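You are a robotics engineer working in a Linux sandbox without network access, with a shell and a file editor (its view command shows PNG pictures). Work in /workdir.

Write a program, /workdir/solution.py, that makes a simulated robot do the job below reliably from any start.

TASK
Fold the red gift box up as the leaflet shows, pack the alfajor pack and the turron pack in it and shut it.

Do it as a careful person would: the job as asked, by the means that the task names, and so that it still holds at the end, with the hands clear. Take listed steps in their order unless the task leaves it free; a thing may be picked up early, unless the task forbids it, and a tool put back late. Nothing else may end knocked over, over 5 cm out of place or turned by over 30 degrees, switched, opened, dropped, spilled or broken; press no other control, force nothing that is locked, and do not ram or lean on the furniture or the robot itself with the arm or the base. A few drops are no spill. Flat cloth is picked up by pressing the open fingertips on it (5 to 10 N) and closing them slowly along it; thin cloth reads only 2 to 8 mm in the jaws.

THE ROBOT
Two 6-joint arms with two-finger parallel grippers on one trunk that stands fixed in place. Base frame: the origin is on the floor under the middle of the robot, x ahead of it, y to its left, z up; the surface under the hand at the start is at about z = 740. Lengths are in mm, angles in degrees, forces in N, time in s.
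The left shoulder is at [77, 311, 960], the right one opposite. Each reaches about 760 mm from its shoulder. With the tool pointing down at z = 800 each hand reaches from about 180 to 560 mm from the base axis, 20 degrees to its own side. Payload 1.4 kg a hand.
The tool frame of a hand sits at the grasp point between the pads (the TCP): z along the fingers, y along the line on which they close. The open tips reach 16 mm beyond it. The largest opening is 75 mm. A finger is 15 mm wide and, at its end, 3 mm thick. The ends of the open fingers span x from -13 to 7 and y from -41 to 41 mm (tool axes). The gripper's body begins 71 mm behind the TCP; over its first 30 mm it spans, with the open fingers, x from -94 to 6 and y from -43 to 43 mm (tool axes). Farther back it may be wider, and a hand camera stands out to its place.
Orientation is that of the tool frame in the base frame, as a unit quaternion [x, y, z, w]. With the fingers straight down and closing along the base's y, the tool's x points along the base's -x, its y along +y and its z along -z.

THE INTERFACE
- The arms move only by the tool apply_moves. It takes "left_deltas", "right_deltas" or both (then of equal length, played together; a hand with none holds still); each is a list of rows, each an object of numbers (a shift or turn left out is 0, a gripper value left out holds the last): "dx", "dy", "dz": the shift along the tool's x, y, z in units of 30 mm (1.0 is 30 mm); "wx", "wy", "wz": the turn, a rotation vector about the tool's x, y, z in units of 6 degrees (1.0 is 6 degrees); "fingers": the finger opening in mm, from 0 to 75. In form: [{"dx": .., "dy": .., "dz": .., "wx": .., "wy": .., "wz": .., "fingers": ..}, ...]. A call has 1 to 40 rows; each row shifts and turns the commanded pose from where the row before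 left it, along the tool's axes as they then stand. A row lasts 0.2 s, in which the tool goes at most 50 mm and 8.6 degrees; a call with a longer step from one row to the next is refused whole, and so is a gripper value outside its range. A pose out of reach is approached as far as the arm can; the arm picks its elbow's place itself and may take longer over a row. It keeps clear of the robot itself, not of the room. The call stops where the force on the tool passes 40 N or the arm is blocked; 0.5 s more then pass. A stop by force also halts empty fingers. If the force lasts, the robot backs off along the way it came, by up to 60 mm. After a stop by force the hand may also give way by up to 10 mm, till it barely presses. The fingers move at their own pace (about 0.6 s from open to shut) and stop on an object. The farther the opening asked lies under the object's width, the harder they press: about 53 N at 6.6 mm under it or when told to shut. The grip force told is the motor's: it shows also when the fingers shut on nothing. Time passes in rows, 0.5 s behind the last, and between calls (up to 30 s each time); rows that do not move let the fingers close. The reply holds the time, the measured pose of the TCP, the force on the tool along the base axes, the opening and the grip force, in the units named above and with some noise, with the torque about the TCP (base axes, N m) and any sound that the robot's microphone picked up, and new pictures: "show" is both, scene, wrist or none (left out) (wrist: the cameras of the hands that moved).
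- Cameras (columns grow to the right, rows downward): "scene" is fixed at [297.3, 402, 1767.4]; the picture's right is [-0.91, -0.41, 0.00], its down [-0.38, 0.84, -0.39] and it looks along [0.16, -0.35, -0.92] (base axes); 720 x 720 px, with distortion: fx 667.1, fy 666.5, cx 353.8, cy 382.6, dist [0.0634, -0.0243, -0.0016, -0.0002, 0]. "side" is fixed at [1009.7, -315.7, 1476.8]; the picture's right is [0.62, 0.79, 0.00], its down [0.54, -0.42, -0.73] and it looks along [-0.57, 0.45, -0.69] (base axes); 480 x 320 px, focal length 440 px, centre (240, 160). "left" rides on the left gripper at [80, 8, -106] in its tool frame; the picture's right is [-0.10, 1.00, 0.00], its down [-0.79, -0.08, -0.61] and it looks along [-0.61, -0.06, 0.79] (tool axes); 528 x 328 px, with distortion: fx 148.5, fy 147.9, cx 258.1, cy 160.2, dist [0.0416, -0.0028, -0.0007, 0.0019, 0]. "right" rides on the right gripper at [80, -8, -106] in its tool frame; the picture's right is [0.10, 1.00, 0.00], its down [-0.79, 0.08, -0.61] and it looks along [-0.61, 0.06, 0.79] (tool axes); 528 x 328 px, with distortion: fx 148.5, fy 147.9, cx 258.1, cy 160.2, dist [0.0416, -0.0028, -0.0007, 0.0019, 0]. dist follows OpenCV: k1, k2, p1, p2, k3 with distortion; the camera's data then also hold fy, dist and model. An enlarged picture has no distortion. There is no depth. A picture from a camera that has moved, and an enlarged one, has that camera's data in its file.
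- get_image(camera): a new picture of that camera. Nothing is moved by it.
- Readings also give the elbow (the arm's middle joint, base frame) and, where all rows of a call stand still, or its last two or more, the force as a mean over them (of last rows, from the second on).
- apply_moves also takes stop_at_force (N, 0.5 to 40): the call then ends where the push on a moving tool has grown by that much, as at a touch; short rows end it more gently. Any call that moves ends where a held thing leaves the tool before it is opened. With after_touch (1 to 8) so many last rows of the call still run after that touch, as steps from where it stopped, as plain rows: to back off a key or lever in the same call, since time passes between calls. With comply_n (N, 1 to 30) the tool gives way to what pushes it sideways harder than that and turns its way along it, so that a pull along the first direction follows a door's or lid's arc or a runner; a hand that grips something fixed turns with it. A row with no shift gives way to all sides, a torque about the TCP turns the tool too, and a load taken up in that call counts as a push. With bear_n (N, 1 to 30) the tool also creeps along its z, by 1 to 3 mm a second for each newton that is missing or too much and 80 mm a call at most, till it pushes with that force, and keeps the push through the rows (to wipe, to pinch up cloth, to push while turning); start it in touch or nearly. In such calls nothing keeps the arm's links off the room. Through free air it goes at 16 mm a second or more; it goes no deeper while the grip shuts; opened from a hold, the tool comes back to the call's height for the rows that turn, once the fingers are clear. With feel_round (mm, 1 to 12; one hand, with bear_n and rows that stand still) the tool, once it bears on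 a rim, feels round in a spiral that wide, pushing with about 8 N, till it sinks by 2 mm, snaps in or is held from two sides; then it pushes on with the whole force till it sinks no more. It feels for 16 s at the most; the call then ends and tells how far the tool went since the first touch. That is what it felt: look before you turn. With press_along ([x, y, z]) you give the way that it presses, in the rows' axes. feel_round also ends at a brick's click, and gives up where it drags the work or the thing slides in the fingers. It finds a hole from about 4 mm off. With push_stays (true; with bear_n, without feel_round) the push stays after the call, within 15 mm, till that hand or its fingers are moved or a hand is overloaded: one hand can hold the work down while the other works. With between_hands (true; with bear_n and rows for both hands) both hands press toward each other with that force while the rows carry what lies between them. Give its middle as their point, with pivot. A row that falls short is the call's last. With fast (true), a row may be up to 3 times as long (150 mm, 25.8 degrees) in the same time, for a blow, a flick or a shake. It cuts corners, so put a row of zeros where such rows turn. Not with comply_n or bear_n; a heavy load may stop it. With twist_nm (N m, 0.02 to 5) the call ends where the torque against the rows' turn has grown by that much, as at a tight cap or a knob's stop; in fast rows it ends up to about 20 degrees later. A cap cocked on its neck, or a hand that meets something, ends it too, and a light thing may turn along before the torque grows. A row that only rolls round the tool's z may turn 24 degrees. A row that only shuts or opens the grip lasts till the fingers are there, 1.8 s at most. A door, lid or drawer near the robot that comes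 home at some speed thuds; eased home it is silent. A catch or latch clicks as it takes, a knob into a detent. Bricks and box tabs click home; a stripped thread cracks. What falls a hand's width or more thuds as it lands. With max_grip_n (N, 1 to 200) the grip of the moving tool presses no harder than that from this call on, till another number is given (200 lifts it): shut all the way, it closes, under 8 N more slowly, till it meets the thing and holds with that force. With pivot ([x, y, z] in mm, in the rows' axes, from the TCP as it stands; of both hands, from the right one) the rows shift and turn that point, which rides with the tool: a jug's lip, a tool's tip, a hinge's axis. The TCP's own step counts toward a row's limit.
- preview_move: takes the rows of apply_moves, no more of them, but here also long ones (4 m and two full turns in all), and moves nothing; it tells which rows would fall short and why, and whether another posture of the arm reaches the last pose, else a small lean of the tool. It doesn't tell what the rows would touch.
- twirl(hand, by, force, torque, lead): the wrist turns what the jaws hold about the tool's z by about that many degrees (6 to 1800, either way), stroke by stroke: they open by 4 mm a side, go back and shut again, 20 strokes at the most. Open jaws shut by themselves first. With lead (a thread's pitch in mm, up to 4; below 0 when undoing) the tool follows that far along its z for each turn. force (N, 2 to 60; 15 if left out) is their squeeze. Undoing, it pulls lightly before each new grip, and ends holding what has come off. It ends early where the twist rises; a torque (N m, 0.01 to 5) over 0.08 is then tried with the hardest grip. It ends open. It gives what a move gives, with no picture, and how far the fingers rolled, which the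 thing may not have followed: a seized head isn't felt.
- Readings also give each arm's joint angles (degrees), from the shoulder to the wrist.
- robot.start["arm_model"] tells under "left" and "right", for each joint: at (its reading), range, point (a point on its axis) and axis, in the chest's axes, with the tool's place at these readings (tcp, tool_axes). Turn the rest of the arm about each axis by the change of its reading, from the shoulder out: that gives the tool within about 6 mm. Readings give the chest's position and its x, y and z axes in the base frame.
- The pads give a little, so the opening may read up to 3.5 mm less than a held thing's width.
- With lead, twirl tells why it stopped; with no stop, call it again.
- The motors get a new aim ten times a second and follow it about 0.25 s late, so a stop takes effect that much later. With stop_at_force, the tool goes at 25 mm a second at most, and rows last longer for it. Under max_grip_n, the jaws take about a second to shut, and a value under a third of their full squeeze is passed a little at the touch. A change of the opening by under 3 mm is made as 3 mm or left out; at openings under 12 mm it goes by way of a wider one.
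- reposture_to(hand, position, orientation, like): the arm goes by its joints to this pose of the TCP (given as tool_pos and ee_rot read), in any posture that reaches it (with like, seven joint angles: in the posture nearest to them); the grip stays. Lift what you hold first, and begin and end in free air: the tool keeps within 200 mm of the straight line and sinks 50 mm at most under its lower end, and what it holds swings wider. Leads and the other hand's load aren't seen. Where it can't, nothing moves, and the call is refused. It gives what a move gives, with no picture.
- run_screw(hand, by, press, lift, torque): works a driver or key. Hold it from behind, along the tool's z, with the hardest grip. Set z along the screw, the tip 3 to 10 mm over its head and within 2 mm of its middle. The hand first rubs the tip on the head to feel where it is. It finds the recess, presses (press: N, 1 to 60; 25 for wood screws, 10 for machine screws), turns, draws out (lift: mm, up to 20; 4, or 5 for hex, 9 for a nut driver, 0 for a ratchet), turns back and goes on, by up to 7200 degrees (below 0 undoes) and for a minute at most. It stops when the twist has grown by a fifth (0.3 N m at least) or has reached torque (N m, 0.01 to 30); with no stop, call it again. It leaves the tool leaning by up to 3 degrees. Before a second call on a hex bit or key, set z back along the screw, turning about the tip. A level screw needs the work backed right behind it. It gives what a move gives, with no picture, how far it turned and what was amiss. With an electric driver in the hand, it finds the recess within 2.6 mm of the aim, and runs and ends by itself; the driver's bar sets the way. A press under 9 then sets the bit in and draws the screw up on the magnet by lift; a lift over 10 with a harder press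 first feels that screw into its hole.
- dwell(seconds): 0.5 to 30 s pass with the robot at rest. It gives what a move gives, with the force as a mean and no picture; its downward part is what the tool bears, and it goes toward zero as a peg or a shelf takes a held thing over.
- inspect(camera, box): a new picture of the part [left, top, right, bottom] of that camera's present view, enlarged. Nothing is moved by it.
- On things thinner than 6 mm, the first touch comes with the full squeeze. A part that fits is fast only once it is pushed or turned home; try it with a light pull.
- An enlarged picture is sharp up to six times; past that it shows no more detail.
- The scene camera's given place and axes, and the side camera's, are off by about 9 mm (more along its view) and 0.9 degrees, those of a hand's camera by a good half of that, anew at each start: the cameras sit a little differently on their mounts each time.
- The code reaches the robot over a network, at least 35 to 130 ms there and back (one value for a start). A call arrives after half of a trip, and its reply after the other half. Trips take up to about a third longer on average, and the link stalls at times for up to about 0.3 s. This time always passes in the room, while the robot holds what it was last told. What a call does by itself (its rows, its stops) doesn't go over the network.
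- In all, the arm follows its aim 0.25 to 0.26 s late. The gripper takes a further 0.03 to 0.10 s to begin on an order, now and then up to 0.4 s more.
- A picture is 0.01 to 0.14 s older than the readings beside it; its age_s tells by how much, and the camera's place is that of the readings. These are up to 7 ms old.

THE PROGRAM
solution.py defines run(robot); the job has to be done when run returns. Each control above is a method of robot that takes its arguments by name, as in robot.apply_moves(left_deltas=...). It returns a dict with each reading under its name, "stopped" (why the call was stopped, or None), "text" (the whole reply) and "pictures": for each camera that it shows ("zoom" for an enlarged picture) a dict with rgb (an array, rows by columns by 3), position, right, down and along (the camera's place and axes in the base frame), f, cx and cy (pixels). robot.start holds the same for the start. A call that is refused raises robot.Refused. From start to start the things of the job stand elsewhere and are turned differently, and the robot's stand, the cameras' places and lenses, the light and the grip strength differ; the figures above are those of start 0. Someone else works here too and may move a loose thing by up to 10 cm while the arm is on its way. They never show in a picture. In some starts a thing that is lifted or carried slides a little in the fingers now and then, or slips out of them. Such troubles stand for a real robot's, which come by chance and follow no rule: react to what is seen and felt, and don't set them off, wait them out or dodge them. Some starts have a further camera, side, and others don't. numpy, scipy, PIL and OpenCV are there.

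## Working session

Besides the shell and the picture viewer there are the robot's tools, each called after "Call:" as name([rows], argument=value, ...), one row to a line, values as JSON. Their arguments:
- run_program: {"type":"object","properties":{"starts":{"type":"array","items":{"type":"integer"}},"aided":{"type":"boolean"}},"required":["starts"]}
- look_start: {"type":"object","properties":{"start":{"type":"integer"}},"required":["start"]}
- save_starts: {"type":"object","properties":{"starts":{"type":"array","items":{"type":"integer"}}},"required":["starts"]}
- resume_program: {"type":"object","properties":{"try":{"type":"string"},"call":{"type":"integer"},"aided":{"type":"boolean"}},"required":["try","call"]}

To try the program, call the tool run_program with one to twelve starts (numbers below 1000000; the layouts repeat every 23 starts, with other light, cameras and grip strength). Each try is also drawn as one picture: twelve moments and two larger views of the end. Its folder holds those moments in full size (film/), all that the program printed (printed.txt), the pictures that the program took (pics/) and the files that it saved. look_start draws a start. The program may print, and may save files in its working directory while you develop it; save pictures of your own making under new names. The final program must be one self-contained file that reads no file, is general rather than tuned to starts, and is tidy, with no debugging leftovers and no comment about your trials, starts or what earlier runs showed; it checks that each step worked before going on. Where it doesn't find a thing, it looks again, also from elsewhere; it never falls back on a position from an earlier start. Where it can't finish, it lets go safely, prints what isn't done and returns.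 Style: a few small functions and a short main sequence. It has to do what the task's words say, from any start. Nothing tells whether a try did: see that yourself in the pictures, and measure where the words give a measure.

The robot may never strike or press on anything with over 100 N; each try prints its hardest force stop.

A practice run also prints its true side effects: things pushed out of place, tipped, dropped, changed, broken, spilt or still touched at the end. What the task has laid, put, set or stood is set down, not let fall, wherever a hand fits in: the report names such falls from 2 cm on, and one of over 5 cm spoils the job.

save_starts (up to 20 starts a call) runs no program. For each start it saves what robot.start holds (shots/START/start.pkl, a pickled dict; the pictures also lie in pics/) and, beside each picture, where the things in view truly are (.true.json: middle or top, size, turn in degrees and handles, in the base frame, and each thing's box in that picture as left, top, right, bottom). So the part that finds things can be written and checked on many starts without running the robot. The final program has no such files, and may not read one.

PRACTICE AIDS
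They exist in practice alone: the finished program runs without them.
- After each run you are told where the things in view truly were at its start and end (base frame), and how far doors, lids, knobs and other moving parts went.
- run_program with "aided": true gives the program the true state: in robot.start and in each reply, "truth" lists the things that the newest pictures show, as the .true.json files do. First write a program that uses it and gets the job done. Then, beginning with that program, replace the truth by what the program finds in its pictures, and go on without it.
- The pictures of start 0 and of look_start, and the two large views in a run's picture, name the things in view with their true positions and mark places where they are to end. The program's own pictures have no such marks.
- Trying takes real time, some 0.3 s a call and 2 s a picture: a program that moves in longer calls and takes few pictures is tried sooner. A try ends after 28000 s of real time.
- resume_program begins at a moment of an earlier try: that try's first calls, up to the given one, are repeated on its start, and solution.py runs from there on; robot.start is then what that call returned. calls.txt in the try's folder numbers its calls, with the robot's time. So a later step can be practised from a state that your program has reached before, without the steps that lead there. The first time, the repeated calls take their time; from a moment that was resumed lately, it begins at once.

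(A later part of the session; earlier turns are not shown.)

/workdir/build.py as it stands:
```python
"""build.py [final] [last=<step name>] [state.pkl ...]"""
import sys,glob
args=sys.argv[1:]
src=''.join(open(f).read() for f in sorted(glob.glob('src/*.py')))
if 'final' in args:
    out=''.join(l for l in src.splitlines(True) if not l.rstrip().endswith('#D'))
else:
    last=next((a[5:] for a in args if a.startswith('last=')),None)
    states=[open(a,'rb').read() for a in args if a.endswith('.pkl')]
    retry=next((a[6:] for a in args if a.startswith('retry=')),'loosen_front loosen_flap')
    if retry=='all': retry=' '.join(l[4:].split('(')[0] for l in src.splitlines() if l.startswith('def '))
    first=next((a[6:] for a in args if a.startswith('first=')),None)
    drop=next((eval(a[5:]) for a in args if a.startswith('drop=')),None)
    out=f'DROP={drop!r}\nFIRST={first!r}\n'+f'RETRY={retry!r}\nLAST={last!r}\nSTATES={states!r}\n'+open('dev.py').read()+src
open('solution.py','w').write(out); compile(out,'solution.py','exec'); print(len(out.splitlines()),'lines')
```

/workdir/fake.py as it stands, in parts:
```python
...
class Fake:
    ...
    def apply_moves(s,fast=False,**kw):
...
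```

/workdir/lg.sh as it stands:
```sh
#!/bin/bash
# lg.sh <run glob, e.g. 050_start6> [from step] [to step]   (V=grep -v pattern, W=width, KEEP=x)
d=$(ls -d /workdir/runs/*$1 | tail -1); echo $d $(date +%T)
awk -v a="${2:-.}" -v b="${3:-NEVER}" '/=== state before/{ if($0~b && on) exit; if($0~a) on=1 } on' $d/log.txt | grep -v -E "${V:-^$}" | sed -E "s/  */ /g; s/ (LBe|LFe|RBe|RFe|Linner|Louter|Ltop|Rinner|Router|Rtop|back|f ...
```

```bash
cd /workdir && W=200 ./lg.sh 059_start112 close_right_side | head -90
```

```text
/workdir/runs/059_start112 04:49:54
[227 365s] === state before close_right_side call 227
[228 365s] truth ([438.0, 129.0, 742.0], -84.0, 0) back=66 front=71 LBe=76 LFe=78 RBe=72 RFe=75
[228 365s] scene fit [438.1 126.6] -84.0 [250, 250] {'back': 63}
[229 370s] L tip [416.2 164.4 838.1] off [-1.5 0.9 1.7] F [-0.2 -0.8 0.8] w 20.0
[230 375s] L tip [452.3 166.4 807.8] off [4.5 -0.3 4.2] F [-1.5 4.4 16.3] w 19.8
[231 375s] truth ([439.0, 129.0, 741.0], -85.0, 0) front=71 LBe=77 LFe=78 RBe=72 RFe=75
[232 376s] L tip [449.9 164.2 827.2] off [-0.4 -2.3 -1.8] F [0.7 0.4 -0.9] w 20.0
[233 379s] L tip [403.8 236.8 908. ] off [-2.4 -2. -2. ] F [-0.4 -0.3 0.2] w 20.0
[234 381s] L tip [358.1 180.1 810.1] off [3.2 -1. 1.1] F [0. -0.1 -0.1] w 53.8
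[235 381s] truth ([438.0, 129.0, 741.0], -85.0, 0) back=76 front=71 LBe=76 LFe=78 RBe=72 RFe=75
[235 381s] scene fit [438.1 126.1] -84.0 [233, 233] {'back': 74}
[236 381s] truth ([438.0, 129.0, 741.0], -85.0, 0) back=76 front=71 LBe=76 LFe=78 RBe=72 RFe=75
[236 381s] hand fit [432.4 127.4] -83.7 124 {'back': 74}
[237 384s] L tip [365. 141.1 771. ] off [1.9 -2.8 -0.4] F [-0.1 0.3 -0.5] w 2.3
[238 388s] L tip [374. 62.4 857.6] off [0.4 -0.1 0.3] F [-1.3 2.5 0.3] w 2.3
[239 388s] truth ([441.0, 84.0, 825.0], -84.0, 60) back=71 front=74 LBe=76 LFe=78 RBe=76 RFe=77 Router=57 Rtop=2
[241 397s] L tip [308.7 190.8 819.5] off [-1. -0.6 1.7] F [1. 0.1 -1.3] w 30.1
[242 400s] R tip [450.5 -108.9 795.5] off [2.4 2.1 4.1] F [0.6 -0.2 0.5] w 0.0
[242 400s] L tip [428.7 196.2 823.7] off [-0.5 -0.6 2.4] F [0.4 0.4 0. ] w 0.0
[243 400s] truth ([438.0, 135.0, 742.0], -85.0, 0) back=70 front=75 LBe=76 LFe=78 Router=28
[243 400s] scene fit [438.3 132.8] -84.5 [217, 219] {'back': 68, 'right outer': 27}
[244 400s] truth ([438.0, 135.0, 742.0], -85.0, 0) back=70 front=75 LBe=76 LFe=78 Router=28
[244 400s] hand fit [438.1 129.7] -85.1 168 {'back': 68, 'right outer': 29}
[245 402s] R tip [446.7 -67.5 776. ] off [-0.1 -2.1 0.9] F [-1.7 -0.8 1.3] w 0.0
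[246 405s] L tip [434.9 150.4 746. ] off [-1.5 0.7 -0.5] F [-0.2 0.2 0. ] w 0.0
[247 406s] L tip [436.3 151.5 746.2] off [-0.1 1.8 -0.3] F [1. 1.7 7.2] w 0.0
[248 407s] L tip [435.9 152. 745.9] off [-0.5 2.3 -0.6] F [0.4 -0.1 9.5] w 0.0
[249 408s] L tip [435.9 151.9 746.3] off [-0.6 2.3 -0.2] F [0.2 1.7 13.1] w 0.0
[249 408s] drop [-1.4] [True, True, True]
[250 415s] R tip [472.2 55.8 810.2] off [3.7 -1.2 3.7] F [-0.8 -2. 4.7] w 47.4
[251 415s] truth ([438.0, 135.0, 741.0], -85.0, 0) back=69 front=72 LBe=76 LFe=78 RBe=111 RFe=111 Rinner=15 Router=96 Rtop=50
[252 417s] L tip [432.3 203.1 824.7] off [0.4 0.8 -0.6] F [-0.2 -0.4 -1.4] w 0.0
[253 420s] L tip [419.4 167.4 837. ] off [0.9 0.4 0.7] F [-1.2 1.1 -0.1] w 20.0
[254 423s] L tip [437.9 168.5 809.7] off [2.3 0.1 6.2] F [-0.7 3.2 17. ] w 20.0
[255 423s] truth ([438.0, 135.0, 741.0], -85.0, 0) back=68 LBe=76 LFe=78 RBe=100 Rinner=20 Rtop=57
[256 428s] L tip [451.4 168.7 810.8] off [2.7 -0.9 7.2] F [-0.7 2.6 14.7] w 20.0
[257 428s] truth ([438.0, 135.0, 741.0], -85.0, 0) front=83 LBe=80 LFe=78 Rinner=19 Rtop=61
[258 432s] R tip [468. 54.7 761.8] off [-0.8 2.3 0.3] F [-0.2 0.3 0.9] w 33.6
[259 432s] truth ([438.0, 135.0, 741.0], -85.0, 0) front=83 LBe=80 LFe=78 Rtop=70
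[260 434s] R tip [469.1 46.5 761. ] off [-0.7 4.2 1. ] F [1.2 3.9 -1.3] w 8.5
[261 434s] truth ([438.0, 135.0, 741.0], -85.0, 0) front=83 LBe=81 LFe=78 Rinner=112 Rtop=69
[262 435s] R tip [468.6 45.6 759.9] off [-1.1 3.3 -0.1] F [-0.4 1.1 -0.7] w 9.2
[263 436s] R tip [470. 46.9 761.8] off [0.3 4.7 6.8] F [-1.6 1. 7. ] w 9.2
[264 437s] R tip [470.6 47.4 762.7] off [0.9 5.1 7.7] F [-2.6 0.5 12.3] w 9.2
[265 438s] R tip [470.7 47.1 762.4] off [1. 4.8 7.4] F [-4.6 -1.2 16. ] w 9.2
[266 439s] R tip [470.5 47.9 762.3] off [0.8 5.6 7.3] F [-5. -0.8 18.5] w 9.2
[267 440s] R tip [470.6 48.2 762.4] off [0.9 5.9 7.4] F [-6.2 -2. 23.6] w 9.2
[268 441s] R tip [470.3 48.7 762.5] off [0.5 6.4 7.5] F [-3.6 0.8 25.2] w 9.2
[269 442s] R tip [468.7 46.5 758.5] off [-1.1 4.2 3.5] F [-5.2 -1.2 26.8] w 9.2
[270 443s] R tip [468.3 46.7 757.3] off [-1.5 4.5 2.3] F [-1.6 2.4 26.3] w 9.2
[271 444s] R tip [467.8 45.7 755.6] off [-1.9 3.4 0.6] F [-3.9 -0.8 30.2] w 9.2
[272 445s] R tip [468.5 48.6 757.4] off [-1.3 6.3 2.4] F [-1.5 4.6 33.4] w 9.2
[273 447s] !! stopped in row 2 (right hand): the force on the tool passed its limit at 40 N (the readings are from after the stop); the commanded pose is now the measured one
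[273 447s] R tip [475.5 50.7 764.6] off [5.8 8.4 9.6] F [-0.9 -2.2 15.4] w 9.7
[273 447s] FAILED close_right_side a move was cut short: stopped in row 2 (right hand): the force on the tool passed its limit at 40 N (the readings are from after the stop); the commanded pose is now
[274 448s] L tip [450.8 166.7 813.3] off [-1.2 0.3 0.3] F [-1.9 0.2 4.2] w 35.0
[274 448s] R tip [475.5 54.5 764.8] off [3.3 6.1 6. ] F [-0.5 0.8 11.1] w 24.6
[275 449s] L tip [438.8 212.7 842.3] off [-1.3 -0.1 -7.4] F [1.4 0.2 -1. ] w 35.0
[276 451s] L tip [230.6 479.5 971.8] off [0.1 -3.4 11.8] F [-0.2 0.1 0.1] w 35.0
[277 452s] R tip [418.8 37.7 782.7] off [-9. -7.7 -15.6] F [-0.2 -1.1 -0.3] w 24.8
[278 455s] R tip [233.9 -489.2 980.3] off [3.4 -6.4 20.3] F [-0.8 0.3 -0.5] w 25.1
[279 455s] truth ([245.0, -402.0, 955.0], -121.0, 59) back=82 front=82 LBe=76 LFe=78 Rinner=100 Rtop=62
[279 455s] scene fit [438.1 129.7] -85.1 [0, 21] {'back': 104, 'right outer': 88}
[279 455s] FAILED close_right_side the box is not to be seen
[280 457s] L tip [229.2 479.8 969.7] off [-0.5 0.4 -1.6] F [-0.4 0.8 0.6] w 49.9
[280 457s] R tip [234.4 -488.6 980.1] off [0.3 0.8 -0.2] F [0.6 1. 0.8] w 40.2
[281 458s] L tip [229. 478.6 995.4] off [-1. -0. -4.2] F [-1. -0.2 -0.2] w 49.9
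[282 460s] L tip [229.4 480.8 952.7] off [-1.1 -2.1 -7.3] F [-0.5 -0.5 -0.1] w 49.9
[283 461s] R tip [235.8 -486.9 1007. ] off [-0.1 0.8 -3. ] F [-0.4 0.7 -1.8] w 40.2
[284 462s] R tip [229.8 -481.1 953.7] off [-0.7 1.7 -6.3] F [-0.6 -0.3 -0.9] w 40.5
[285 462s] truth ([223.0, -404.0, 902.0], -120.0, 60) back=82 front=82 LBe=75 LFe=78 Rtop=48
[285 462s] scene fit [332.1 -559.4] -66.6 [0, 32] {'back': 56, 'right outer': 102}
[286 462s] truth ([224.0, -407.0, 898.0], -121.0, 59) back=82 front=82 LBe=75 LFe=78 Rtop=48
[286 462s] scene fit [335.1 -546.7] -65.9 [23, 47] {'back': 62, 'right outer': 92}
[287 465s] L tip [229.6 481.9 960.1] off [-0.9 -0.9 0.1] F [0.1 -0.2 0. ] w 49.9
[287 465s] R tip [227.9 -480.2 958.7] off [-2.6 2.7 -1.3] F [0.3 0.7 -0.1] w 40.0
[287 465s] stretched left [-77.7 90.2 30. -29.4 -9.8 -49.1] [89.1 20.2 -10.5 45.6 -77.9 -45. ]
[287 465s] FAILED close_right_side the left hand cannot reach [256. -557. 842.]
[288 467s] L tip [229.3 481.6 959.7] off [-0.3 -0.4 -0.4] F [0.2 0.6 -0.1] w 65.1
[288 467s] R tip [226.7 -478.2 957.1] off [-1.1 2.1 -1.6] F [0.5 0.2 0.7] w 55.0
[289 468s] L tip [228.4 481.1 988.3] off [-0.9 -0.5 -1.4] F [0.7 -0.6 0.6] w 65.1
[290 469s] L tip [232.3 482.8 958.9] off [1.8 -0. -1.1] F [-0.7 -1. -0.5] w 65.1
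[291 470s] R tip [225.7 -475.7 984. ] off [-0.9 2.8 -3. ] F [-1.2 1.3 -1.4] w 55.0
[292 472s] R tip [232.5 -479.8 959.6] off [2. 3.1 -0.4] F [-0.6 0. 0.4] w 55.0
[293 472s] truth ([212.0, -387.0, 798.0], -115.0, 76) back=77 front=79 LBe=75 LFe=78 RBe=78 RFe=79 Rinner=65 Router=54 Rtop=41
[293 472s] scene fit [359.5 -543.6] -59.8 [22, 40] {'back': 82, 'right outer': 120}
[294 472s] truth ([212.0, -387.0, 798.0], -115.0, 76) back=77 front=79 LBe=75 LFe=78 RBe=78 RFe=79 Rinner=65 Router=54 Rtop=41
[294 472s] scene fit [359.7 -543.4] -59.6 [25, 48] {'back': 81, 'right outer': 120}
[295 475s] L tip [229.4 478.9 962.5] off [-1.1 -3.9 2.5] F [-0.1 0.2 0. ] w 65.1
```

```bash
cd /workdir && cat sides.py; python3 sides.py 056 058 059 2>&1 | cut -c1-250
```

```text
import sys,glob,re
for st,s in(('close_right_side','R'),('close_left_side','L')):
  print(st)
  for d in sorted(sum((glob.glob(f'runs/{r}*') for r in sys.argv[1:]),[])):
    L=open(d+'/log.txt').read()
    m=re.search(f'before {st}(.*?)(=== state|$)',L,re.S)
    if not m: continue
    ls=m[1].split('FAILED close_right_side the tabs')[0].split('FAILED close_left_side the tabs')[0].split('\n')
    k=next((i for i,l in enumerate(ls) if f'{s} tip' in l and re.search(r'w 4[5-9]',l) and float(re.search(r'tip \[ *\S+ +\S+ +([\d.]+)',l)[1])<815 and i>10 and ' 0.0' not in l[-6:]),None)
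    if k is None: continue
    out=[]; g=lambda l,n:(re.search(f' {n}=(-?\\d+)',l) or [0,'?'])[1]
    F=None
    for l in ls[k:]:
        if 'truth' in l: out.append('/'.join(g(l,s+n) for n in('outer','top','inner'))+(f"(f{g(l,'front')} b{g(l,'back')})" if s=='R' and len(out) in(0,2) else ''))
        elif 'click' in l: out.append('CLICK')
        elif f'{s} tip' in l:
            v=[float(x) for x in re.search(r'F \[(.*?)\]',l)[1].split()]
            if out and out[-1]=='CLICK': out[-1]+=f'{v[0]:.0f},{v[1]:.0f},{v[2]:.0f}'
    print(' ',d[5:].replace('start',''),' '.join(out))
close_right_side
  056_1 95/54/25(f73 b71) 90/57/30 90/58/29(f85 b91) 90/91/62 90/70/110 CLICK-3,-2,20 90/80/99
  056_11 95/52/17(f73 b71) 90/60/19 90/62/18(f85 b91) 90/92/63 90/68/112 CLICK-2,-1,30 90/83/96
  056_13 95/52/18(f73 b71) 90/58/23 90/61/21(f83 b91) 90/88/66 90/68/112 90/75/106 CLICK-4,0,20 90/80/99
  056_2 94/56/24(f74 b74) 90/61/28 90/62/27(f86 b91) 89/90/66 90/70/110 CLICK-3,-2,9 90/80/99
  056_22 95/52/25(f73 b71) 90/57/28 90/60/27(f84 b91) 90/90/65 90/68/112 CLICK-4,2,26 90/81/98
  056_3 96/51/26(f72 b70) 90/56/31 90/60/30(f83 b91) 90/81/76 90/69/111 CLICK-4,-3,19 90/80/99
  056_4 95/52/25(f73 b71) 90/57/29 90/60/28(f84 b91) 89/88/68 90/70/110 CLICK-2,-1,16 90/80/99
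  058_100 95/52/16(f73 b70) 90/58/21 90/63/20(f84 b91) 90/90/66 90/68/112 CLICK-0,2,31 90/84/95
  058_101 95/51/26(f73 b70) 90/56/29 90/58/29(f83 b91) 90/89/64 90/68/112 CLICK-1,1,34 90/81/98
  058_102 95/52/27(f72 b72) 90/59/28 90/61/27(f? b91) 90/88/65 90/69/111 CLICK-2,-2,15 90/80/100
  058_104 95/53/20(f74 b71) 90/58/24 90/61/22(f83 b91) 90/86/70 90/67/113 CLICK0,4,36 90/82/97
  058_106 95/52/19(f73 b71) 90/59/22 90/62/21(f84 b91) 90/90/63 90/70/110 CLICK1,0,17 90/82/98
  058_107 95/52/18(f73 b70) 90/57/23 90/61/21(f83 b91) 90/70/86 90/69/111 90/74/106 CLICK-5,-3,18 90/80/99
  058_108 95/52/24(f73 b69) 90/56/29 90/57/28(f83 b91) 89/76/81 90/68/112 CLICK-0,3,27 90/81/98
  058_110 95/53/25(f73 b72) 90/59/28 90/61/27(f83 b91) 90/90/64 90/70/110 CLICK-2,-1,17 90/80/99
  058_92 95/52/23(f73 b70) 90/57/27 90/59/26(f83 b91) 90/83/71 90/69/111 CLICK-3,-1,21 90/80/99
  058_97 96/53/24(f72 b68) 90/54/33 90/55/33(f? b91) 90/67/88 90/68/112 90/68/112 87/48/78
  058_98 95/52/24(f73 b71) 90/57/29 90/60/28(f82 b91) 90/77/79 90/68/112 CLICK-4,-1,35 90/82/98
  058_99 95/50/17(f72 b70) 90/59/18 90/62/17(f85 b91) 90/89/64 90/68/112 CLICK2,2,21 90/80/99
  059_111 95/51/16(f73 b71) 90/60/18 90/63/17(f86 b91) 88/73/82 90/68/112 90/72/108 CLICK-2,-2,20 90/79/100
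  059_112 96/50/15(f72 b69) 90/57/20 90/61/19(f83 b91) 90/70/88 90/69/112 89/62/100 87/48/88 87/48/88 54/41/65 54/41/65
  059_113 94/54/21(f74 b72) 90/59/24 90/63/23(f84 b91) 90/92/61 90/70/111 CLICK1,0,14 90/81/99
  059_114 96/53/24(f72 b70) 90/56/29 90/58/28(f84 b91) 90/89/65 90/68/112 CLICK1,3,32 90/82/97
  059_115 95/52/17(f73 b71) 90/59/20 90/61/19(f83 b91) 90/88/67 90/68/112 90/72/108 CLICK-2,0,22 90/80/99
  059_116 95/51/15(f73 b69) 90/58/20 90/61/18(f86 b91) 90/91/64 90/68/112 CLICK2,1,33 90/83/96
  059_117 95/51/23(f72 b70) 90/57/27 90/60/26(f82 b91) 90/80/76 90/69/112 CLICK-2,-1,23 90/81/99
  059_118 95/52/23(f73 b69) 90/55/29 90/59/28(f82 b91) 90/79/79 90/72/108 CLICK-3,-2,18 90/80/100
  059_120 95/52/23(f73 b70) 90/57/27 90/60/26(f83 b91) 90/88/67 90/68/112 CLICK-1,1,31 90/80/99
close_left_side
  056_1 89/98/55 90/71/109 CLICK-4,1,13 90/81/98
  056_11 89/98/57 90/70/110 CLICK-7,1,16 90/84/95
  056_13 89/98/56 90/72/108 90/75/105 90/78/101
  056_2 89/98/56 90/72/108 CLICK-4,1,5 90/80/99
  056_22 89/98/57 90/69/111 CLICK-7,2,16 90/82/97
  056_3 89/98/59 90/68/112 CLICK-8,-1,15 90/82/98
  056_4 90/99/55 90/68/112 CLICK-5,0,8 90/81/99
  058_100 89/98/56 90/71/109 CLICK-5,0,7 90/80/99
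  058_101 90/98/55 90/72/108 CLICK-8,1,16 90/83/96
  058_102 89/98/56 90/69/111 CLICK-7,2,13 90/81/98
  058_104 89/98/57 90/72/109 CLICK-7,2,14 90/84/95
  058_106 89/98/57 90/71/109 CLICK-5,2,12 90/82/98
  058_107 89/98/56 90/72/108 CLICK-8,-0,17 90/86/93
  058_108 90/99/58 90/69/112 CLICK-7,1,16 90/82/97
  058_110 89/98/57 90/71/109 CLICK-6,-2,15 90/84/96
  058_92 89/98/56 90/72/108 CLICK-5,2,13 90/82/98
  058_97 89/98/57 90/72/109 CLICK-8,2,17 90/89/90
  058_98 89/98/55 90/70/110 90/74/106 90/77/102
  058_99 89/98/58 90/73/107 CLICK-4,-0,14 90/82/98
  059_113 89/98/57 90/70/110 CLICK-8,-1,16 90/82/97
  059_114 89/98/56 90/70/110 CLICK-5,0,13 90/81/98
  059_115 89/98/56 90/71/109 CLICK-6,0,12 90/81/98
  059_116 89/98/57 90/73/107 CLICK-6,2,16 90/84/96
  059_117 90/99/55 90/69/111 CLICK-5,1,7 90/80/99
  059_118 89/98/56 90/71/109 CLICK-3,-1,10 90/81/98
  059_120 90/98/58 90/71/110 90/76/103 90/76/103 90/76/? 90/76/? 90/76/? CLICK0,0,0 90/81/99 90/83/97 90/91/90 90/90/89
```

```bash
cd /workdir && W=200 ./lg.sh 059_start120 close_left_side | awk 'NR>14' | head -75
```

```text
[257 421s] scene fit [438.9 69. ] -82.6 [96, 120] {'left outer': 26}
[258 421s] truth ([419.0, 84.0, 741.0], -86.0, 0) Louter=28 Rinner=99 Rtop=80
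[259 421s] truth ([419.0, 84.0, 741.0], -86.0, 0) Louter=28 Rinner=99 Rtop=80
[259 421s] hand fit [435.4 70.4] -83.4 179 {'left outer': 29}
[260 424s] L tip [404.6 262.9 775.8] off [-0.4 -0.6 -0. ] F [0.1 0.8 1.4] w 0.0
[260 424s] R tip [434.6 -18.5 787.3] off [0.8 1.6 3.3] F [-3.1 -1.9 15.3] w 8.7
[261 431s] L tip [445.9 147.6 802.2] off [-4.8 -0.1 -4.3] F [-1.5 1.1 2.8] w 47.3
[262 435s] L tip [449.6 151.5 761.1] off [-0.5 -0.8 -0.4] F [0.8 0.8 1.1] w 31.3
[263 435s] truth ([421.0, 82.0, 741.0], -86.0, 0) Linner=58 Ltop=98 Rinner=100 Rtop=80
[264 437s] L tip [450.9 161.6 762.9] off [2. -0.8 2.9] F [-1.6 0.2 5.3] w 8.7
[265 437s] truth ([422.0, 81.0, 741.0], -86.0, 0) Linner=110 Ltop=71 Rinner=100 Rtop=80
[266 438s] L tip [451. 161.8 763. ] off [2. -0.6 3. ] F [-1.5 0.8 5.6] w 8.7
[267 439s] L tip [454.7 161.9 765.5] off [5.8 -0.5 10.5] F [-9.6 2.4 29.6] w 8.7
[268 440s] L tip [454.5 161.4 765.1] off [5.6 -1.1 10.1] F [-8.3 1.1 29. ] w 8.7
[269 441s] L tip [454.2 161.4 764.2] off [5.3 -1. 9.2] F [-8. 1. 30.3] w 8.7
[270 442s] L tip [454.5 161.1 763.6] off [5.6 -1.3 8.6] F [-5.3 0.1 32.3] w 8.7
[271 443s] L tip [453.9 160.7 762.4] off [5. -1.7 7.4] F [-3.3 -2.4 29.9] w 8.7
[272 444s] L tip [452. 161.5 760.8] off [3. -0.9 5.8] F [-4.4 -0.4 32.6] w 8.7
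[273 445s] !! stopped in row 2 (left hand): the force on the tool passed its limit at 42 N (the readings are from after the stop); the commanded pose is now the measured one
[273 445s] L tip [456.7 161.6 766.6] off [7.8 -0.8 11.6] F [-5.2 1.1 22.5] w 8.7
[273 445s] FAILED close_left_side a move was cut short: stopped in row 2 (left hand): the force on the tool passed its limit at 42 N (the readings are from after the stop); the commanded pose is now t
[274 447s] L tip [453.8 163.1 763.7] off [1.3 0. 2. ] F [-0.9 0.5 0.2] w 23.6
[274 447s] R tip [436. -21.7 784.7] off [-2.4 -0.3 -2.1] F [-0.3 0.3 0.5] w 23.6
[275 449s] L tip [401.7 159.3 793.7] off [-6.8 1.6 -8.9] F [1.1 -0.1 -0.1] w 23.6
[276 451s] L tip [230. 486.3 961.8] off [-0.5 3.4 1.8] F [0.6 0.4 1.1] w 23.6
[277 452s] R tip [399.7 -24.5 831.2] off [-2.7 0.4 -3.2] F [1.1 1.1 -0.6] w 23.6
[278 455s] R tip [233.3 -486.6 961.5] off [2.8 -3.8 1.5] F [-0.3 0.8 -0.4] w 23.6
[279 455s] truth ([423.0, 84.0, 741.0], -87.0, 0) Linner=103 Ltop=76
[279 455s] scene fit [443.6 71.7] -85.5 [193, 228] {'left outer': 86}
[280 455s] truth ([423.0, 84.0, 741.0], -87.0, 0) Linner=103 Ltop=76
[280 455s] scene fit [444. 70.2] -85.4 [228, 230] {'left outer': 87}
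[281 460s] L tip [417.8 308.2 793.5] off [1.1 -1.8 1.5] F [0.1 0.2 0.9] w 0.0
[281 460s] R tip [440.2 -15. 833.3] off [1. 5.3 3.3] F [0.8 0.7 -0.3] w 39.6
[282 460s] truth ([423.0, 84.0, 741.0], -87.0, 0) Ltop=76 Rinner=100 Rtop=79
[282 460s] scene fit [444.3 70.8] -85.3 [172, 169] {'left outer': 87}
[283 460s] truth ([423.0, 84.0, 741.0], -87.0, 0) Ltop=76 Rinner=100 Rtop=79
[284 460s] truth ([423.0, 84.0, 741.0], -87.0, 0) Ltop=76 Rinner=100 Rtop=79
[284 460s] hand fit [446. 71.3] -85.1 124 {'left outer': 88}
[285 462s] L tip [421.8 263.2 777. ] off [0.3 -1.9 1.1] F [-0.3 -0.2 0.8] w 0.0
[285 462s] R tip [442.1 -16. 787.9] off [0.5 3.2 3.9] F [-0.9 0. 14.9] w 8.7
[286 469s] !! heard: click, click
[286 469s] L tip [454. 149.9 796.9] off [-9.5 1.8 -9.5] F [0.5 0.3 0.1] w 47.3
[287 473s] L tip [457.9 153. 759.3] off [-5.2 0.3 -2.2] F [-5.9 1.3 10.5] w 33.3
[288 473s] truth ([425.0, 85.0, 741.0], -87.0, 0) Linner=99 Ltop=81 Rinner=101 Rtop=79
[289 475s] L tip [460.4 164.8 760.7] off [-2. 2. 0.7] F [-2.5 -0.2 8.2] w 8.7
[290 475s] truth ([425.0, 84.0, 741.0], -87.0, 0) Linner=97 Ltop=83 Rinner=101 Rtop=79
[291 476s] L tip [461. 164.3 761.2] off [-1.4 1.5 1.2] F [-0.9 -1.8 7.5] w 9.4
[292 477s] L tip [462.7 164.9 760.6] off [0.4 2.1 5.6] F [-11.7 1.8 21.7] w 9.5
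[293 478s] L tip [463.7 164.4 761.1] off [1.4 1.6 6.1] F [-10.3 1.3 24.9] w 9.5
[294 479s] L tip [464.1 164. 761.4] off [1.8 1.1 6.4] F [-9. 0.8 25.6] w 9.5
[295 480s] L tip [464.3 164.2 760.9] off [2. 1.4 5.9] F [-10.5 1. 30.4] w 9.5
[296 481s] L tip [463.8 163.8 759.2] off [1.5 1. 4.2] F [-8.3 0.8 31.6] w 9.5
[297 482s] L tip [463.6 164. 758.8] off [1.2 1.2 3.8] F [-5.9 0.6 30. ] w 9.5
[298 483s] L tip [462.7 164.2 757.7] off [0.3 1.4 2.7] F [-7.3 1.2 33.6] w 9.5
[299 484s] L tip [460.7 165.4 756.5] off [-1.7 2.6 1.5] F [-3.8 1. 33. ] w 9.5
[300 485s] L tip [459.8 165.6 755.6] off [-2.5 2.8 0.6] F [-6.4 0.8 34.5] w 9.5
[301 489s] L tip [461. 165.6 758.7] off [-1.3 2.8 -1.3] F [-3. 2.2 -0.2] w 8.7
[302 489s] truth ([427.0, 84.0, 742.0], -88.0, 0) Rinner=101 Rtop=79
[303 490s] L tip [461.8 163.7 759.9] off [-0.5 0.9 -0.1] F [-0.4 0.5 1.4] w 9.4
[304 491s] L tip [464. 164.4 760.5] off [1.7 1.6 5.5] F [-7.9 2. 16.4] w 9.5
[305 492s] L tip [464.5 164.1 761. ] off [2.2 1.3 6. ] F [-8.4 2.3 20.7] w 9.5
[306 493s] L tip [465.9 163.5 762. ] off [3.6 0.7 7. ] F [-7.2 1.8 25.5] w 9.5
[307 494s] L tip [466.7 163.1 762.6] off [4.4 0.3 7.6] F [-6.3 1.1 27.7] w 9.5
[308 495s] L tip [465.1 163.9 760.4] off [2.8 1.1 5.4] F [-8.5 2.3 28.9] w 9.5
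[309 496s] L tip [465.3 164. 760.1] off [3. 1.2 5.1] F [-5.5 1.3 30. ] w 9.5
[310 497s] L tip [463.3 164.6 757.7] off [1. 1.8 2.7] F [-4.3 1.6 29.6] w 9.5
[311 498s] L tip [461.4 165.3 756.2] off [-1. 2.5 1.2] F [-4.6 1.7 30.7] w 9.5
[312 499s] L tip [461.7 165. 756.5] off [-0.7 2.2 1.5] F [-2.7 0.6 32. ] w 9.5
[313 500s] L tip [460.7 164.4 755.6] off [-1.6 1.6 0.6] F [-7.4 2.1 37.3] w 9.7
[314 503s] L tip [462.9 161.5 839.8] off [0.6 -1.3 -0.2] F [-0.2 0.1 0.1] w 29.6
[315 503s] truth ([427.0, 84.0, 741.0], -88.0, 0) Rinner=101 Rtop=79
[315 503s] FAILED close_left_side the tabs did not click home
[316 504s] L tip [463.7 160.4 841. ] off [0.8 -1.1 1.1] F [-1.1 -0.5 0.3] w 44.5
[316 504s] R tip [440. -19.6 782.4] off [-0.9 -0.1 -1.4] F [-0.3 -0.5 -0.2] w 23.6
[317 505s] L tip [421.5 154.9 883. ] off [1.7 -2.3 1.3] F [1.5 -0.5 -0.3] w 44.5
```

```bash
cd /workdir && W=200 ./lg.sh 059_start119 loosen_flap | head -70
```

```text
/workdir/runs/059_start119 04:51:54
[66 96s] === state before loosen_flap call 66
[67 99s] L tip [384.6 384.9 772.5] off [0.7 0.9 0.4] F [-1.5 -0.3 -0.3] w 67.1
[68 99s] scene fit [407.5 113.1] 5.0 [125, 125] {}
[69 99s] hand fit [407.2 114.2] 4.6 122 {}
[70 101s] L tip [385. 386.6 741.7] off [-0.1 -0.1 -0.4] F [-0.6 -0.5 1.2] w 67.1
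[71 102s] L tip [385.7 387.9 739.8] off [0.6 1.2 -2.2] F [0.3 0. 6.6] w 67.1
[72 103s] L tip [386.4 387.9 742.2] off [1.3 1.2 0.2] F [0.3 0.9 22.1] w 66.9
[73 104s] L tip [386.6 387.6 742. ] off [1.5 0.9 -0. ] F [1.1 1.3 25.5] w 67.1
[73 104s] drop [-2.1] [True, True, True]
[74 106s] L tip [385.9 381.9 745.8] off [0.2 1.8 -0.1] F [2.9 2.7 26.7] w 57.6
[75 110s] L tip [385.9 370. 767.3] off [-0.7 2.2 0.9] F [0.8 -2.8 28.5] w 54.8
[76 110s] truth ([403.0, 128.0, 742.0], 5.0, 0) flap=56
[76 110s] pinch 1 True
[77 112s] L tip [385.9 369.8 835.6] off [0. -0.2 -1.7] F [-0.1 0.8 -0.7] w 67.8
[77 112s] === state before raise_back_wall call 77
[78 115s] R tip [408.3 88.7 797.2] off [-1. -0.7 2.2] F [0.3 0.5 0.3] w 0.0
[78 115s] L tip [385.2 407. 834.9] off [1.8 -0.5 -0.7] F [-0.8 -0.1 0.4] w 43.8
[79 115s] truth ([403.0, 129.0, 742.0], 5.0, 0) front=23 flap=24
[79 115s] scene fit [406.5 114.4] 5.1 [176, 177] {}
[80 117s] R tip [408.5 90.6 745.2] off [-0.2 1.1 0.2] F [-0.8 -0.4 0.5] w 0.0
[81 118s] R tip [409.2 90. 743.8] off [0.4 0.6 -1.2] F [0.4 0.4 6.6] w 0.0
[82 118s] R tip [409.1 89.9 744. ] off [0.4 0.4 -1. ] F [0. -1.3 11.5] w 0.0
[83 120s] R tip [408.7 89.5 744.7] off [-0.1 0. -0.3] F [0. -3. 14.8] w 0.0
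[83 120s] drop [-5.7] [True, True, True]
[84 122s] L tip [382.3 375.9 761.4] off [-0.7 -2.4 -1.3] F [-0.6 0.5 0.1] w 2.2
[85 129s] L tip [401.8 133.5 950. ] off [-3.6 7.4 -0.8] F [1.4 3.6 -3.2] w 2.2
[86 129s] truth ([400.0, 134.0, 744.0], 7.0, 2) back=97 front=23 lid=7 flap=-13
[88 136s] L tip [388.9 318.4 954.8] off [0.5 0.2 -1.7] F [-0.6 -0.7 -0.7] w 40.0
[89 140s] L tip [395.8 234.7 778.5] off [-0.2 1.8 -2.1] F [0. 1.2 0.1] w 0.0
[90 143s] L tip [405.1 139.5 779.8] off [0.3 5.8 -2.1] F [-4. 8.3 8.4] w 0.0
[91 143s] truth ([402.0, 136.0, 741.0], 4.0, 0) back=140 front=23 LBe=-9 lid=-5 RBe=-9 flap=-2
[93 152s] L tip [387.6 322.6 849.6] off [-0.4 0.1 -2.3] F [0.3 -0.8 -0.9] w 0.0
[94 152s] truth ([402.0, 136.0, 741.0], 4.0, 0) back=79 front=23 flap=-3
[94 152s] scene fit [405.7 119.8] 4.7 [151, 154] {'back': 56, 'lid': 33, 'flap': -1}
[95 155s] R tip [405.7 92.6 830. ] off [-1.9 0.7 -0.4] F [0.3 -0.6 -0.4] w 0.0
[95 155s] FAILED raise_back_wall the back wall does not stand
[96 157s] L tip [387.5 323.7 848.3] off [-0.3 0.9 -1.5] F [-0.6 0.9 -0.1] w 15.0
[96 157s] R tip [405.1 93.5 830.1] off [-0.5 0.7 -0.1] F [0. -0.1 0.5] w 15.0
[97 158s] L tip [359.8 357.7 887.6] off [-0.5 0.9 -2.6] F [-0.3 0.6 -0.9] w 15.0
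[98 160s] L tip [36.3 550.4 958.6] off [-1.9 1.4 -1.4] F [-0.9 0.2 0.6] w 15.0
[99 161s] R tip [409.6 53. 870.4] off [-0.2 1.7 -1.9] F [-1. -1. -0.9] w 15.0
[100 164s] R tip [229.5 -483.1 962. ] off [-1. -0.3 2. ] F [0.3 0.2 0.9] w 15.0
[101 164s] scene fit [405.6 120. ] 4.7 [234, 234] {'back': 56}
[102 168s] R tip [416.5 98.6 796.3] off [8.9 3.5 1.3] F [0.7 0.3 -0.2] w 0.0
[102 168s] L tip [383.2 410.1 836.3] off [1.4 -3.1 0.7] F [0.4 0.1 0.2] w 44.0
[103 168s] truth ([402.0, 136.0, 741.0], 4.0, 0) back=79 front=23
[103 168s] scene fit [405.7 120.9] 4.3 [130, 130] {'back': 56}
[104 170s] R tip [407.6 95.9 746.1] off [0.1 -0.1 1.1] F [-0.4 0.6 0.6] w 0.0
[105 171s] R tip [408.5 95.9 745.4] off [0.9 -0.1 0.4] F [0.3 -0.9 7. ] w 0.0
[106 172s] R tip [409.4 96.2 745.7] off [1.9 0.2 0.7] F [1.6 -1.7 13.2] w 0.0
[107 172s] R tip [409. 96. 745.1] off [1.5 0. 0.1] F [0.9 -3. 17.2] w 0.0
[107 172s] drop [-4.5] [True, True, True]
[108 175s] L tip [383.5 384.4 761.3] off [-2. -0.7 -1.4] F [-0.5 -0.4 0.2] w 0.0
[108 175s] FAILED raise_back_wall the flap is not between the fingers
[109 176s] L tip [383.5 384.6 760.5] off [-0.1 -0. -0.8] F [-0.4 -1.7 -0.4] w 15.0
[109 176s] R tip [407.5 101.9 750.6] off [1.2 8. 11.5] F [-0.8 -1.9 6.2] w 14.7
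[110 177s] L tip [365.5 428.5 795.1] off [-0.1 -1. -1.3] F [-0.7 -0.7 0.8] w 15.0
[111 180s] L tip [41.7 548.4 959.8] off [3.5 -0.6 -0.2] F [0.1 0.7 0.9] w 15.0
[112 181s] R tip [411. 57.6 787.2] off [-0.5 -0. -2.5] F [1.8 0.8 -0.6] w 15.0
[113 184s] R tip [230.8 -484.7 959. ] off [0.3 -1.8 -1. ] F [-0.8 1.1 0.5] w 15.0
[114 184s] scene fit [405.2 119. ] 4.6 [221, 221] {'back': 56}
[115 187s] R tip [402.9 95.4 795.8] off [-4.4 1.3 0.8] F [-0.1 -1.1 -0.4] w 0.0
[115 187s] L tip [382.2 410.8 837.5] off [0.5 -1.4 2. ] F [-2. -0.6 -0.1] w 44.0
[116 187s] truth ([401.0, 135.0, 741.0], 4.0, 0) back=78 front=23
[116 187s] scene fit [405.1 120. ] 4.3 [130, 130] {'back': 56}
[117 190s] R tip [405.6 94.9 744.4] off [-1.4 -0.1 -0.6] F [-0.9 -0.7 -0.8] w 0.0
[118 191s] R tip [406.5 95.1 744. ] off [-0.5 0.1 -1. ] F [-0.8 1.2 4.9] w 0.0
[119 191s] R tip [406.1 97. 745.5] off [-0.9 1.9 0.5] F [0.8 -1.3 12.9] w 0.0
[120 192s] R tip [406.1 96.7 744.9] off [-0.9 1.6 -0.1] F [0.4 -1.7 15.4] w 0.0
```

```bash
cd /workdir && sed -n '1,3p;262,275p' runs/059_start120/calls.txt | cut -c1-400; echo; for d in runs/05[689]_start*; do echo -n "$(basename $d | sed s/start//) "; for s in close_right_side close_left_side; do awk -v s=$s '/=== state before/{on=($0~s)} on' $d/log.txt | grep -E "^\S+ \S+ +$( [ $s = close_right_side ] && echo R || echo L) tip" | sed -E 's/.*F \[ *\S+ +\S+ +(\S+) *\] w (\S+)/\2:\1/' | awk -F: '$1>8 && $1<11 {printf "%s:%.0f ", $1,$2}' | cut -c1-100 | tr '\n' ' '; echo -n " | "; done; echo; done
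```

```text
1 0.1 s get_image
2 2.2 s apply_moves
3 2.2 s get_image
262 435.4 s apply_moves
263 435.4 s get_image
264 437.0 s apply_moves
265 437.1 s get_image
266 438.2 s apply_moves
267 439.0 s apply_moves
268 439.9 s apply_moves
269 440.9 s apply_moves
270 441.9 s apply_moves
271 442.8 s apply_moves
272 443.8 s apply_moves
273 445.1 s apply_moves
274 447.4 s apply_moves
275 448.6 s apply_moves

056_1 8.4:1 9.3:2 9.3:6 9.3:7 9.3:10 9.3:15 9.3:20   | 8.7:6 9.3:2 9.6:13   | 
056_11 8.5:0 9.2:1 9.2:6 9.2:8 9.2:12 9.4:14 9.4:20 9.4:26 9.2:28 9.5:25 9.5:30   | 8.4:9 9.2:5 9.4:16   | 
056_13 8.4:-0 9.2:1 9.2:5 9.2:9 9.2:16 9.2:19 9.2:21 9.2:26 9.2:28 9.2:28 9.2:29 9.2:36 8.4:-1 9.2:-2 9.2:6  | 8.6:1 8.6:2 8.6:15 8.6:18 8.6:24 8.6:23 8.6:26 8.6:26 8.6:26 8.6:31 8.6:29 8.6:32 8.6:36 8.6:4 8.6:4  | 
056_15  |  | 
056_2 8.4:4 9.3:3 9.3:7 9.3:9   | 8.7:4 9.6:2 9.9:5   | 
056_22 8.4:-1 9.2:1 9.2:9 9.2:14 9.2:18 9.2:20 9.2:26 9.2:27 9.2:28 9.5:26   | 8.4:8 9.2:7 9.5:16   | 
056_3 8.4:1 9.2:1 9.2:6 9.2:11 9.2:12 9.2:17 9.5:19   | 8.4:3 9.2:3 9.5:15   | 
056_4 8.5:1 9.1:2 9.3:6 9.3:10 9.4:16   | 8.5:4 9.3:1 9.4:8   | 
058_100 8.6:-1 9.3:1 9.3:6 9.3:8 9.3:14 9.3:20 9.3:24 9.3:26 9.6:26 9.6:28 9.6:28 9.6:31   | 8.6:4 9.3:2 9.3:7   | 
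058_101 8.5:0 9.2:3 9.2:5 9.4:11 9.4:14 9.4:18 9.4:21 9.4:25 9.5:26 9.4:27 9.4:30 9.4:31 9.4:34   | 8.6:6 9.4:2 9.5:16   | 
058_102 8.5:1 9.2:1 9.2:6 9.2:7 9.2:12 9.2:15   | 8.5:0 9.2:2 9.2:13   | 
058_104 8.6:1 9.4:0 9.4:7 9.4:10 9.4:13 9.4:19 9.4:18 9.4:24 9.4:27 9.4:26 9.4:29 9.4:33 9.4:33 9.8:36   | 8.6:5 9.4:5 9.4:14   | 
058_106 8.4:-0 9.1:1 9.1:6 9.1:8 9.1:13 9.5:14 9.5:17   | 8.4:1 9.1:2 9.5:12   | 
058_107 8.5:3 9.4:3 9.4:6 9.4:11 9.2:13 9.2:20 9.2:21 9.4:22 9.4:28 9.4:28 9.4:31 9.4:33 9.4:37 8.5:-0 9.4:-  | 8.5:8 9.4:6 9.5:17   | 
058_108 8.4:3 9.2:2 9.2:12 9.2:12 9.2:20 9.2:20 9.2:26 9.3:28 9.4:26 9.3:27   | 8.5:4 9.2:3 9.4:16   | 
058_110 8.4:-1 9.3:3 9.3:6 9.3:7 9.3:9 9.3:15 9.6:17   | 8.4:-1 9.3:0 9.3:15   | 
058_92 8.5:-0 9.2:-1 9.2:8 9.2:10 9.2:15 9.2:17 9.2:21   | 8.5:2 9.2:0 9.5:13   | 
058_97 8.4:3 8.4:3 8.4:11 8.7:17 8.4:18 8.4:22 8.4:26 8.7:28 8.7:27 8.7:31 8.4:33 8.4:37 8.4:3 8.4:1 8.4:11  | 8.4:8 9.2:7 9.5:17   | 
058_98 8.2:3 9.1:3 9.1:10 9.2:14 9.2:18 9.2:22 9.2:25 9.3:27 9.2:28 9.2:29 9.3:33 9.3:35   | 8.6:4 8.6:4 8.6:13 8.6:19 8.6:16 8.6:21 8.6:25 8.6:26 8.7:26 8.6:28 8.6:32 8.6:32 8.6:36 8.6:0 8.6:-  | 
058_99 8.5:0 9.2:1 9.2:6 9.4:6 9.4:8 9.4:12 9.4:16 9.4:17 9.4:21   | 8.5:-0 9.4:-1 9.4:10 9.4:14   | 
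059_111 8.6:-1 9.0:0 9.0:8 9.0:10 9.0:17 9.4:17 9.4:22 9.4:26 9.4:28 9.4:28 9.4:34 9.4:37 8.6:-0 9.4:-1 9.4:  |  | 
059_112 8.5:-1 9.2:-1 9.2:7 9.2:12 9.2:16 9.2:18 9.2:24 9.2:25 9.2:27 9.2:26 9.2:30 9.2:33 9.7:15   |  | 
059_113 8.6:2 9.4:2 9.4:7 9.4:8 9.4:10 9.4:14   | 8.3:7 9.4:2 9.4:16   | 
059_114 8.5:0 9.2:-1 9.2:6 9.2:8 9.2:16 9.2:18 9.2:22 9.2:27 9.2:27 9.2:28 9.2:27 9.2:32   | 8.5:2 9.2:3 9.6:13   | 
059_115 8.5:-2 9.5:-0 9.5:6 9.5:7 9.5:13 9.5:15 9.5:19 9.5:21 9.5:26 9.5:25 9.5:27 9.5:32 9.5:35 8.5:-2 9.5:  | 8.5:3 9.2:2 9.5:12   | 
059_116 8.5:-0 9.2:2 9.4:6 9.5:8 9.5:12 9.5:15 9.7:21 9.5:22 9.5:27 9.5:26 9.5:26 9.7:29 9.7:33   | 8.5:4 9.2:5 9.5:16   | 
059_117 8.5:3 9.1:0 9.2:7 9.2:12 9.2:13 9.4:17 9.4:23   | 8.5:3 9.2:3 9.4:7   | 
059_118 8.5:3 9.2:2 9.2:8 9.3:10 9.3:14 9.3:18   | 8.5:2 9.2:1 9.3:10   | 
059_119  |  | 
059_120 8.3:1 9.2:2 9.2:6 9.2:11 9.2:16 9.2:19 9.2:24 9.2:25 9.2:27 9.2:28 9.4:27 9.2:31   | 8.7:5 8.7:6 8.7:30 8.7:29 8.7:30 8.7:32 8.7:30 8.7:33 8.7:22 8.7:8 9.4:8 9.5:22 9.5:25 9.5:26 9.5:30  | 
```

```bash
cd /workdir && W=160 ./lg.sh 058_start97 close_right_side | grep -n -E "w (8|9|33)\." | head -8; W=160 ./lg.sh 058_start98 close_left_side | grep -E "w (8|9|31|33)\." | head -5
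cat > /tmp/x_grip.py <<'E'
def run(robot):
    s='right' if robot.start['right_gripper_width']<12 and robot.start['left_gripper_width']>12 else 'left'
    def show(tag,r):
        t={x['name']:x for x in r.get('truth') or []}
        print(tag,r['clock'],r[s+'_gripper_width'],r[s+'_grasp_force'],r[s+'_contact_force'],r['stopped'],[l for l in r['text'].split('\n') if 'click' in l or 'grip' in l.lower() and 'gripper_width' not in l])
    def mv(tag,f,n=3,**kw):
        show(tag,robot.apply_moves(**{s+'_deltas':[{'dx':0,'fingers':f}]*n},**kw))
    show('start',robot.start)
    mv('0 @3',0,max_grip_n=3)
    mv('0 @3',0,max_grip_n=3)
    mv('0 @4',0,max_grip_n=4)
    mv('0 @8',0,max_grip_n=8)
    mv('0 @200',0,max_grip_n=200)
    mv('0 @3',0,max_grip_n=3)
    mv('0 @200',0,max_grip_n=200)
    mv('9 @200',9,max_grip_n=200)
    mv('9 @200',9,max_grip_n=200)
    mv('0 @200',0,max_grip_n=200)
    mv('8 @200',8,max_grip_n=200)
    mv('0 @200',0,max_grip_n=200)
    mv('7 @3',7,max_grip_n=3)
    mv('0 @200',0,max_grip_n=200)
    mv('10 @200',10,max_grip_n=200)
    mv('0 @3',0,8,max_grip_n=3)
E
cp /tmp/x_grip.py solution.py
```

```text
52:[238 405s] R tip [469.7 68.2 760.9] off [0. 0.5 -0.5] F [-1.1 -1.6 4.2] w 33.3
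54:[240 407s] R tip [472.5 57.5 762.5] off [1.7 -0.1 2.5] F [1.1 0.7 3.4] w 8.4
56:[242 409s] R tip [472. 57.5 762.1] off [1.2 -0.1 2.1] F [-0.4 0.8 3.1] w 8.4
57:[243 410s] R tip [472. 57.6 762.2] off [1.2 -0. 7.2] F [-2.6 -3.2 11. ] w 8.4
58:[244 410s] R tip [473.2 58.5 763.9] off [2.4 0.9 8.9] F [-2.9 -3.5 17.4] w 8.7
59:[245 412s] R tip [473. 58.3 763. ] off [2.2 0.7 8. ] F [-3.7 -3.7 18.4] w 8.4
60:[246 413s] R tip [473.2 61.2 764.8] off [2.4 3.5 9.8] F [-0.1 -0.1 22. ] w 8.4
61:[247 414s] R tip [472.9 60.1 763.9] off [2.1 2.5 8.9] F [-2.4 -1.3 26.2] w 8.4
[291 476s] R tip [435.9 -23.5 789.4] off [1. 2.3 5.4] F [-2.1 0.3 17.2] w 8.7
[293 487s] L tip [456.7 143.9 761.6] off [0.1 -2.1 0.2] F [-0.5 0. 2.4] w 33.5
[295 488s] L tip [458.7 155.9 763.3] off [3. -0.3 3.3] F [-2.1 -0.2 4. ] w 8.6
[297 490s] L tip [458.7 155.9 763.3] off [3. -0.3 3.3] F [-2. -0.2 3.9] w 8.6
[298 491s] L tip [459.3 155.8 763.6] off [3.6 -0.4 8.6] F [-6.8 1.4 13.3] w 8.6
```

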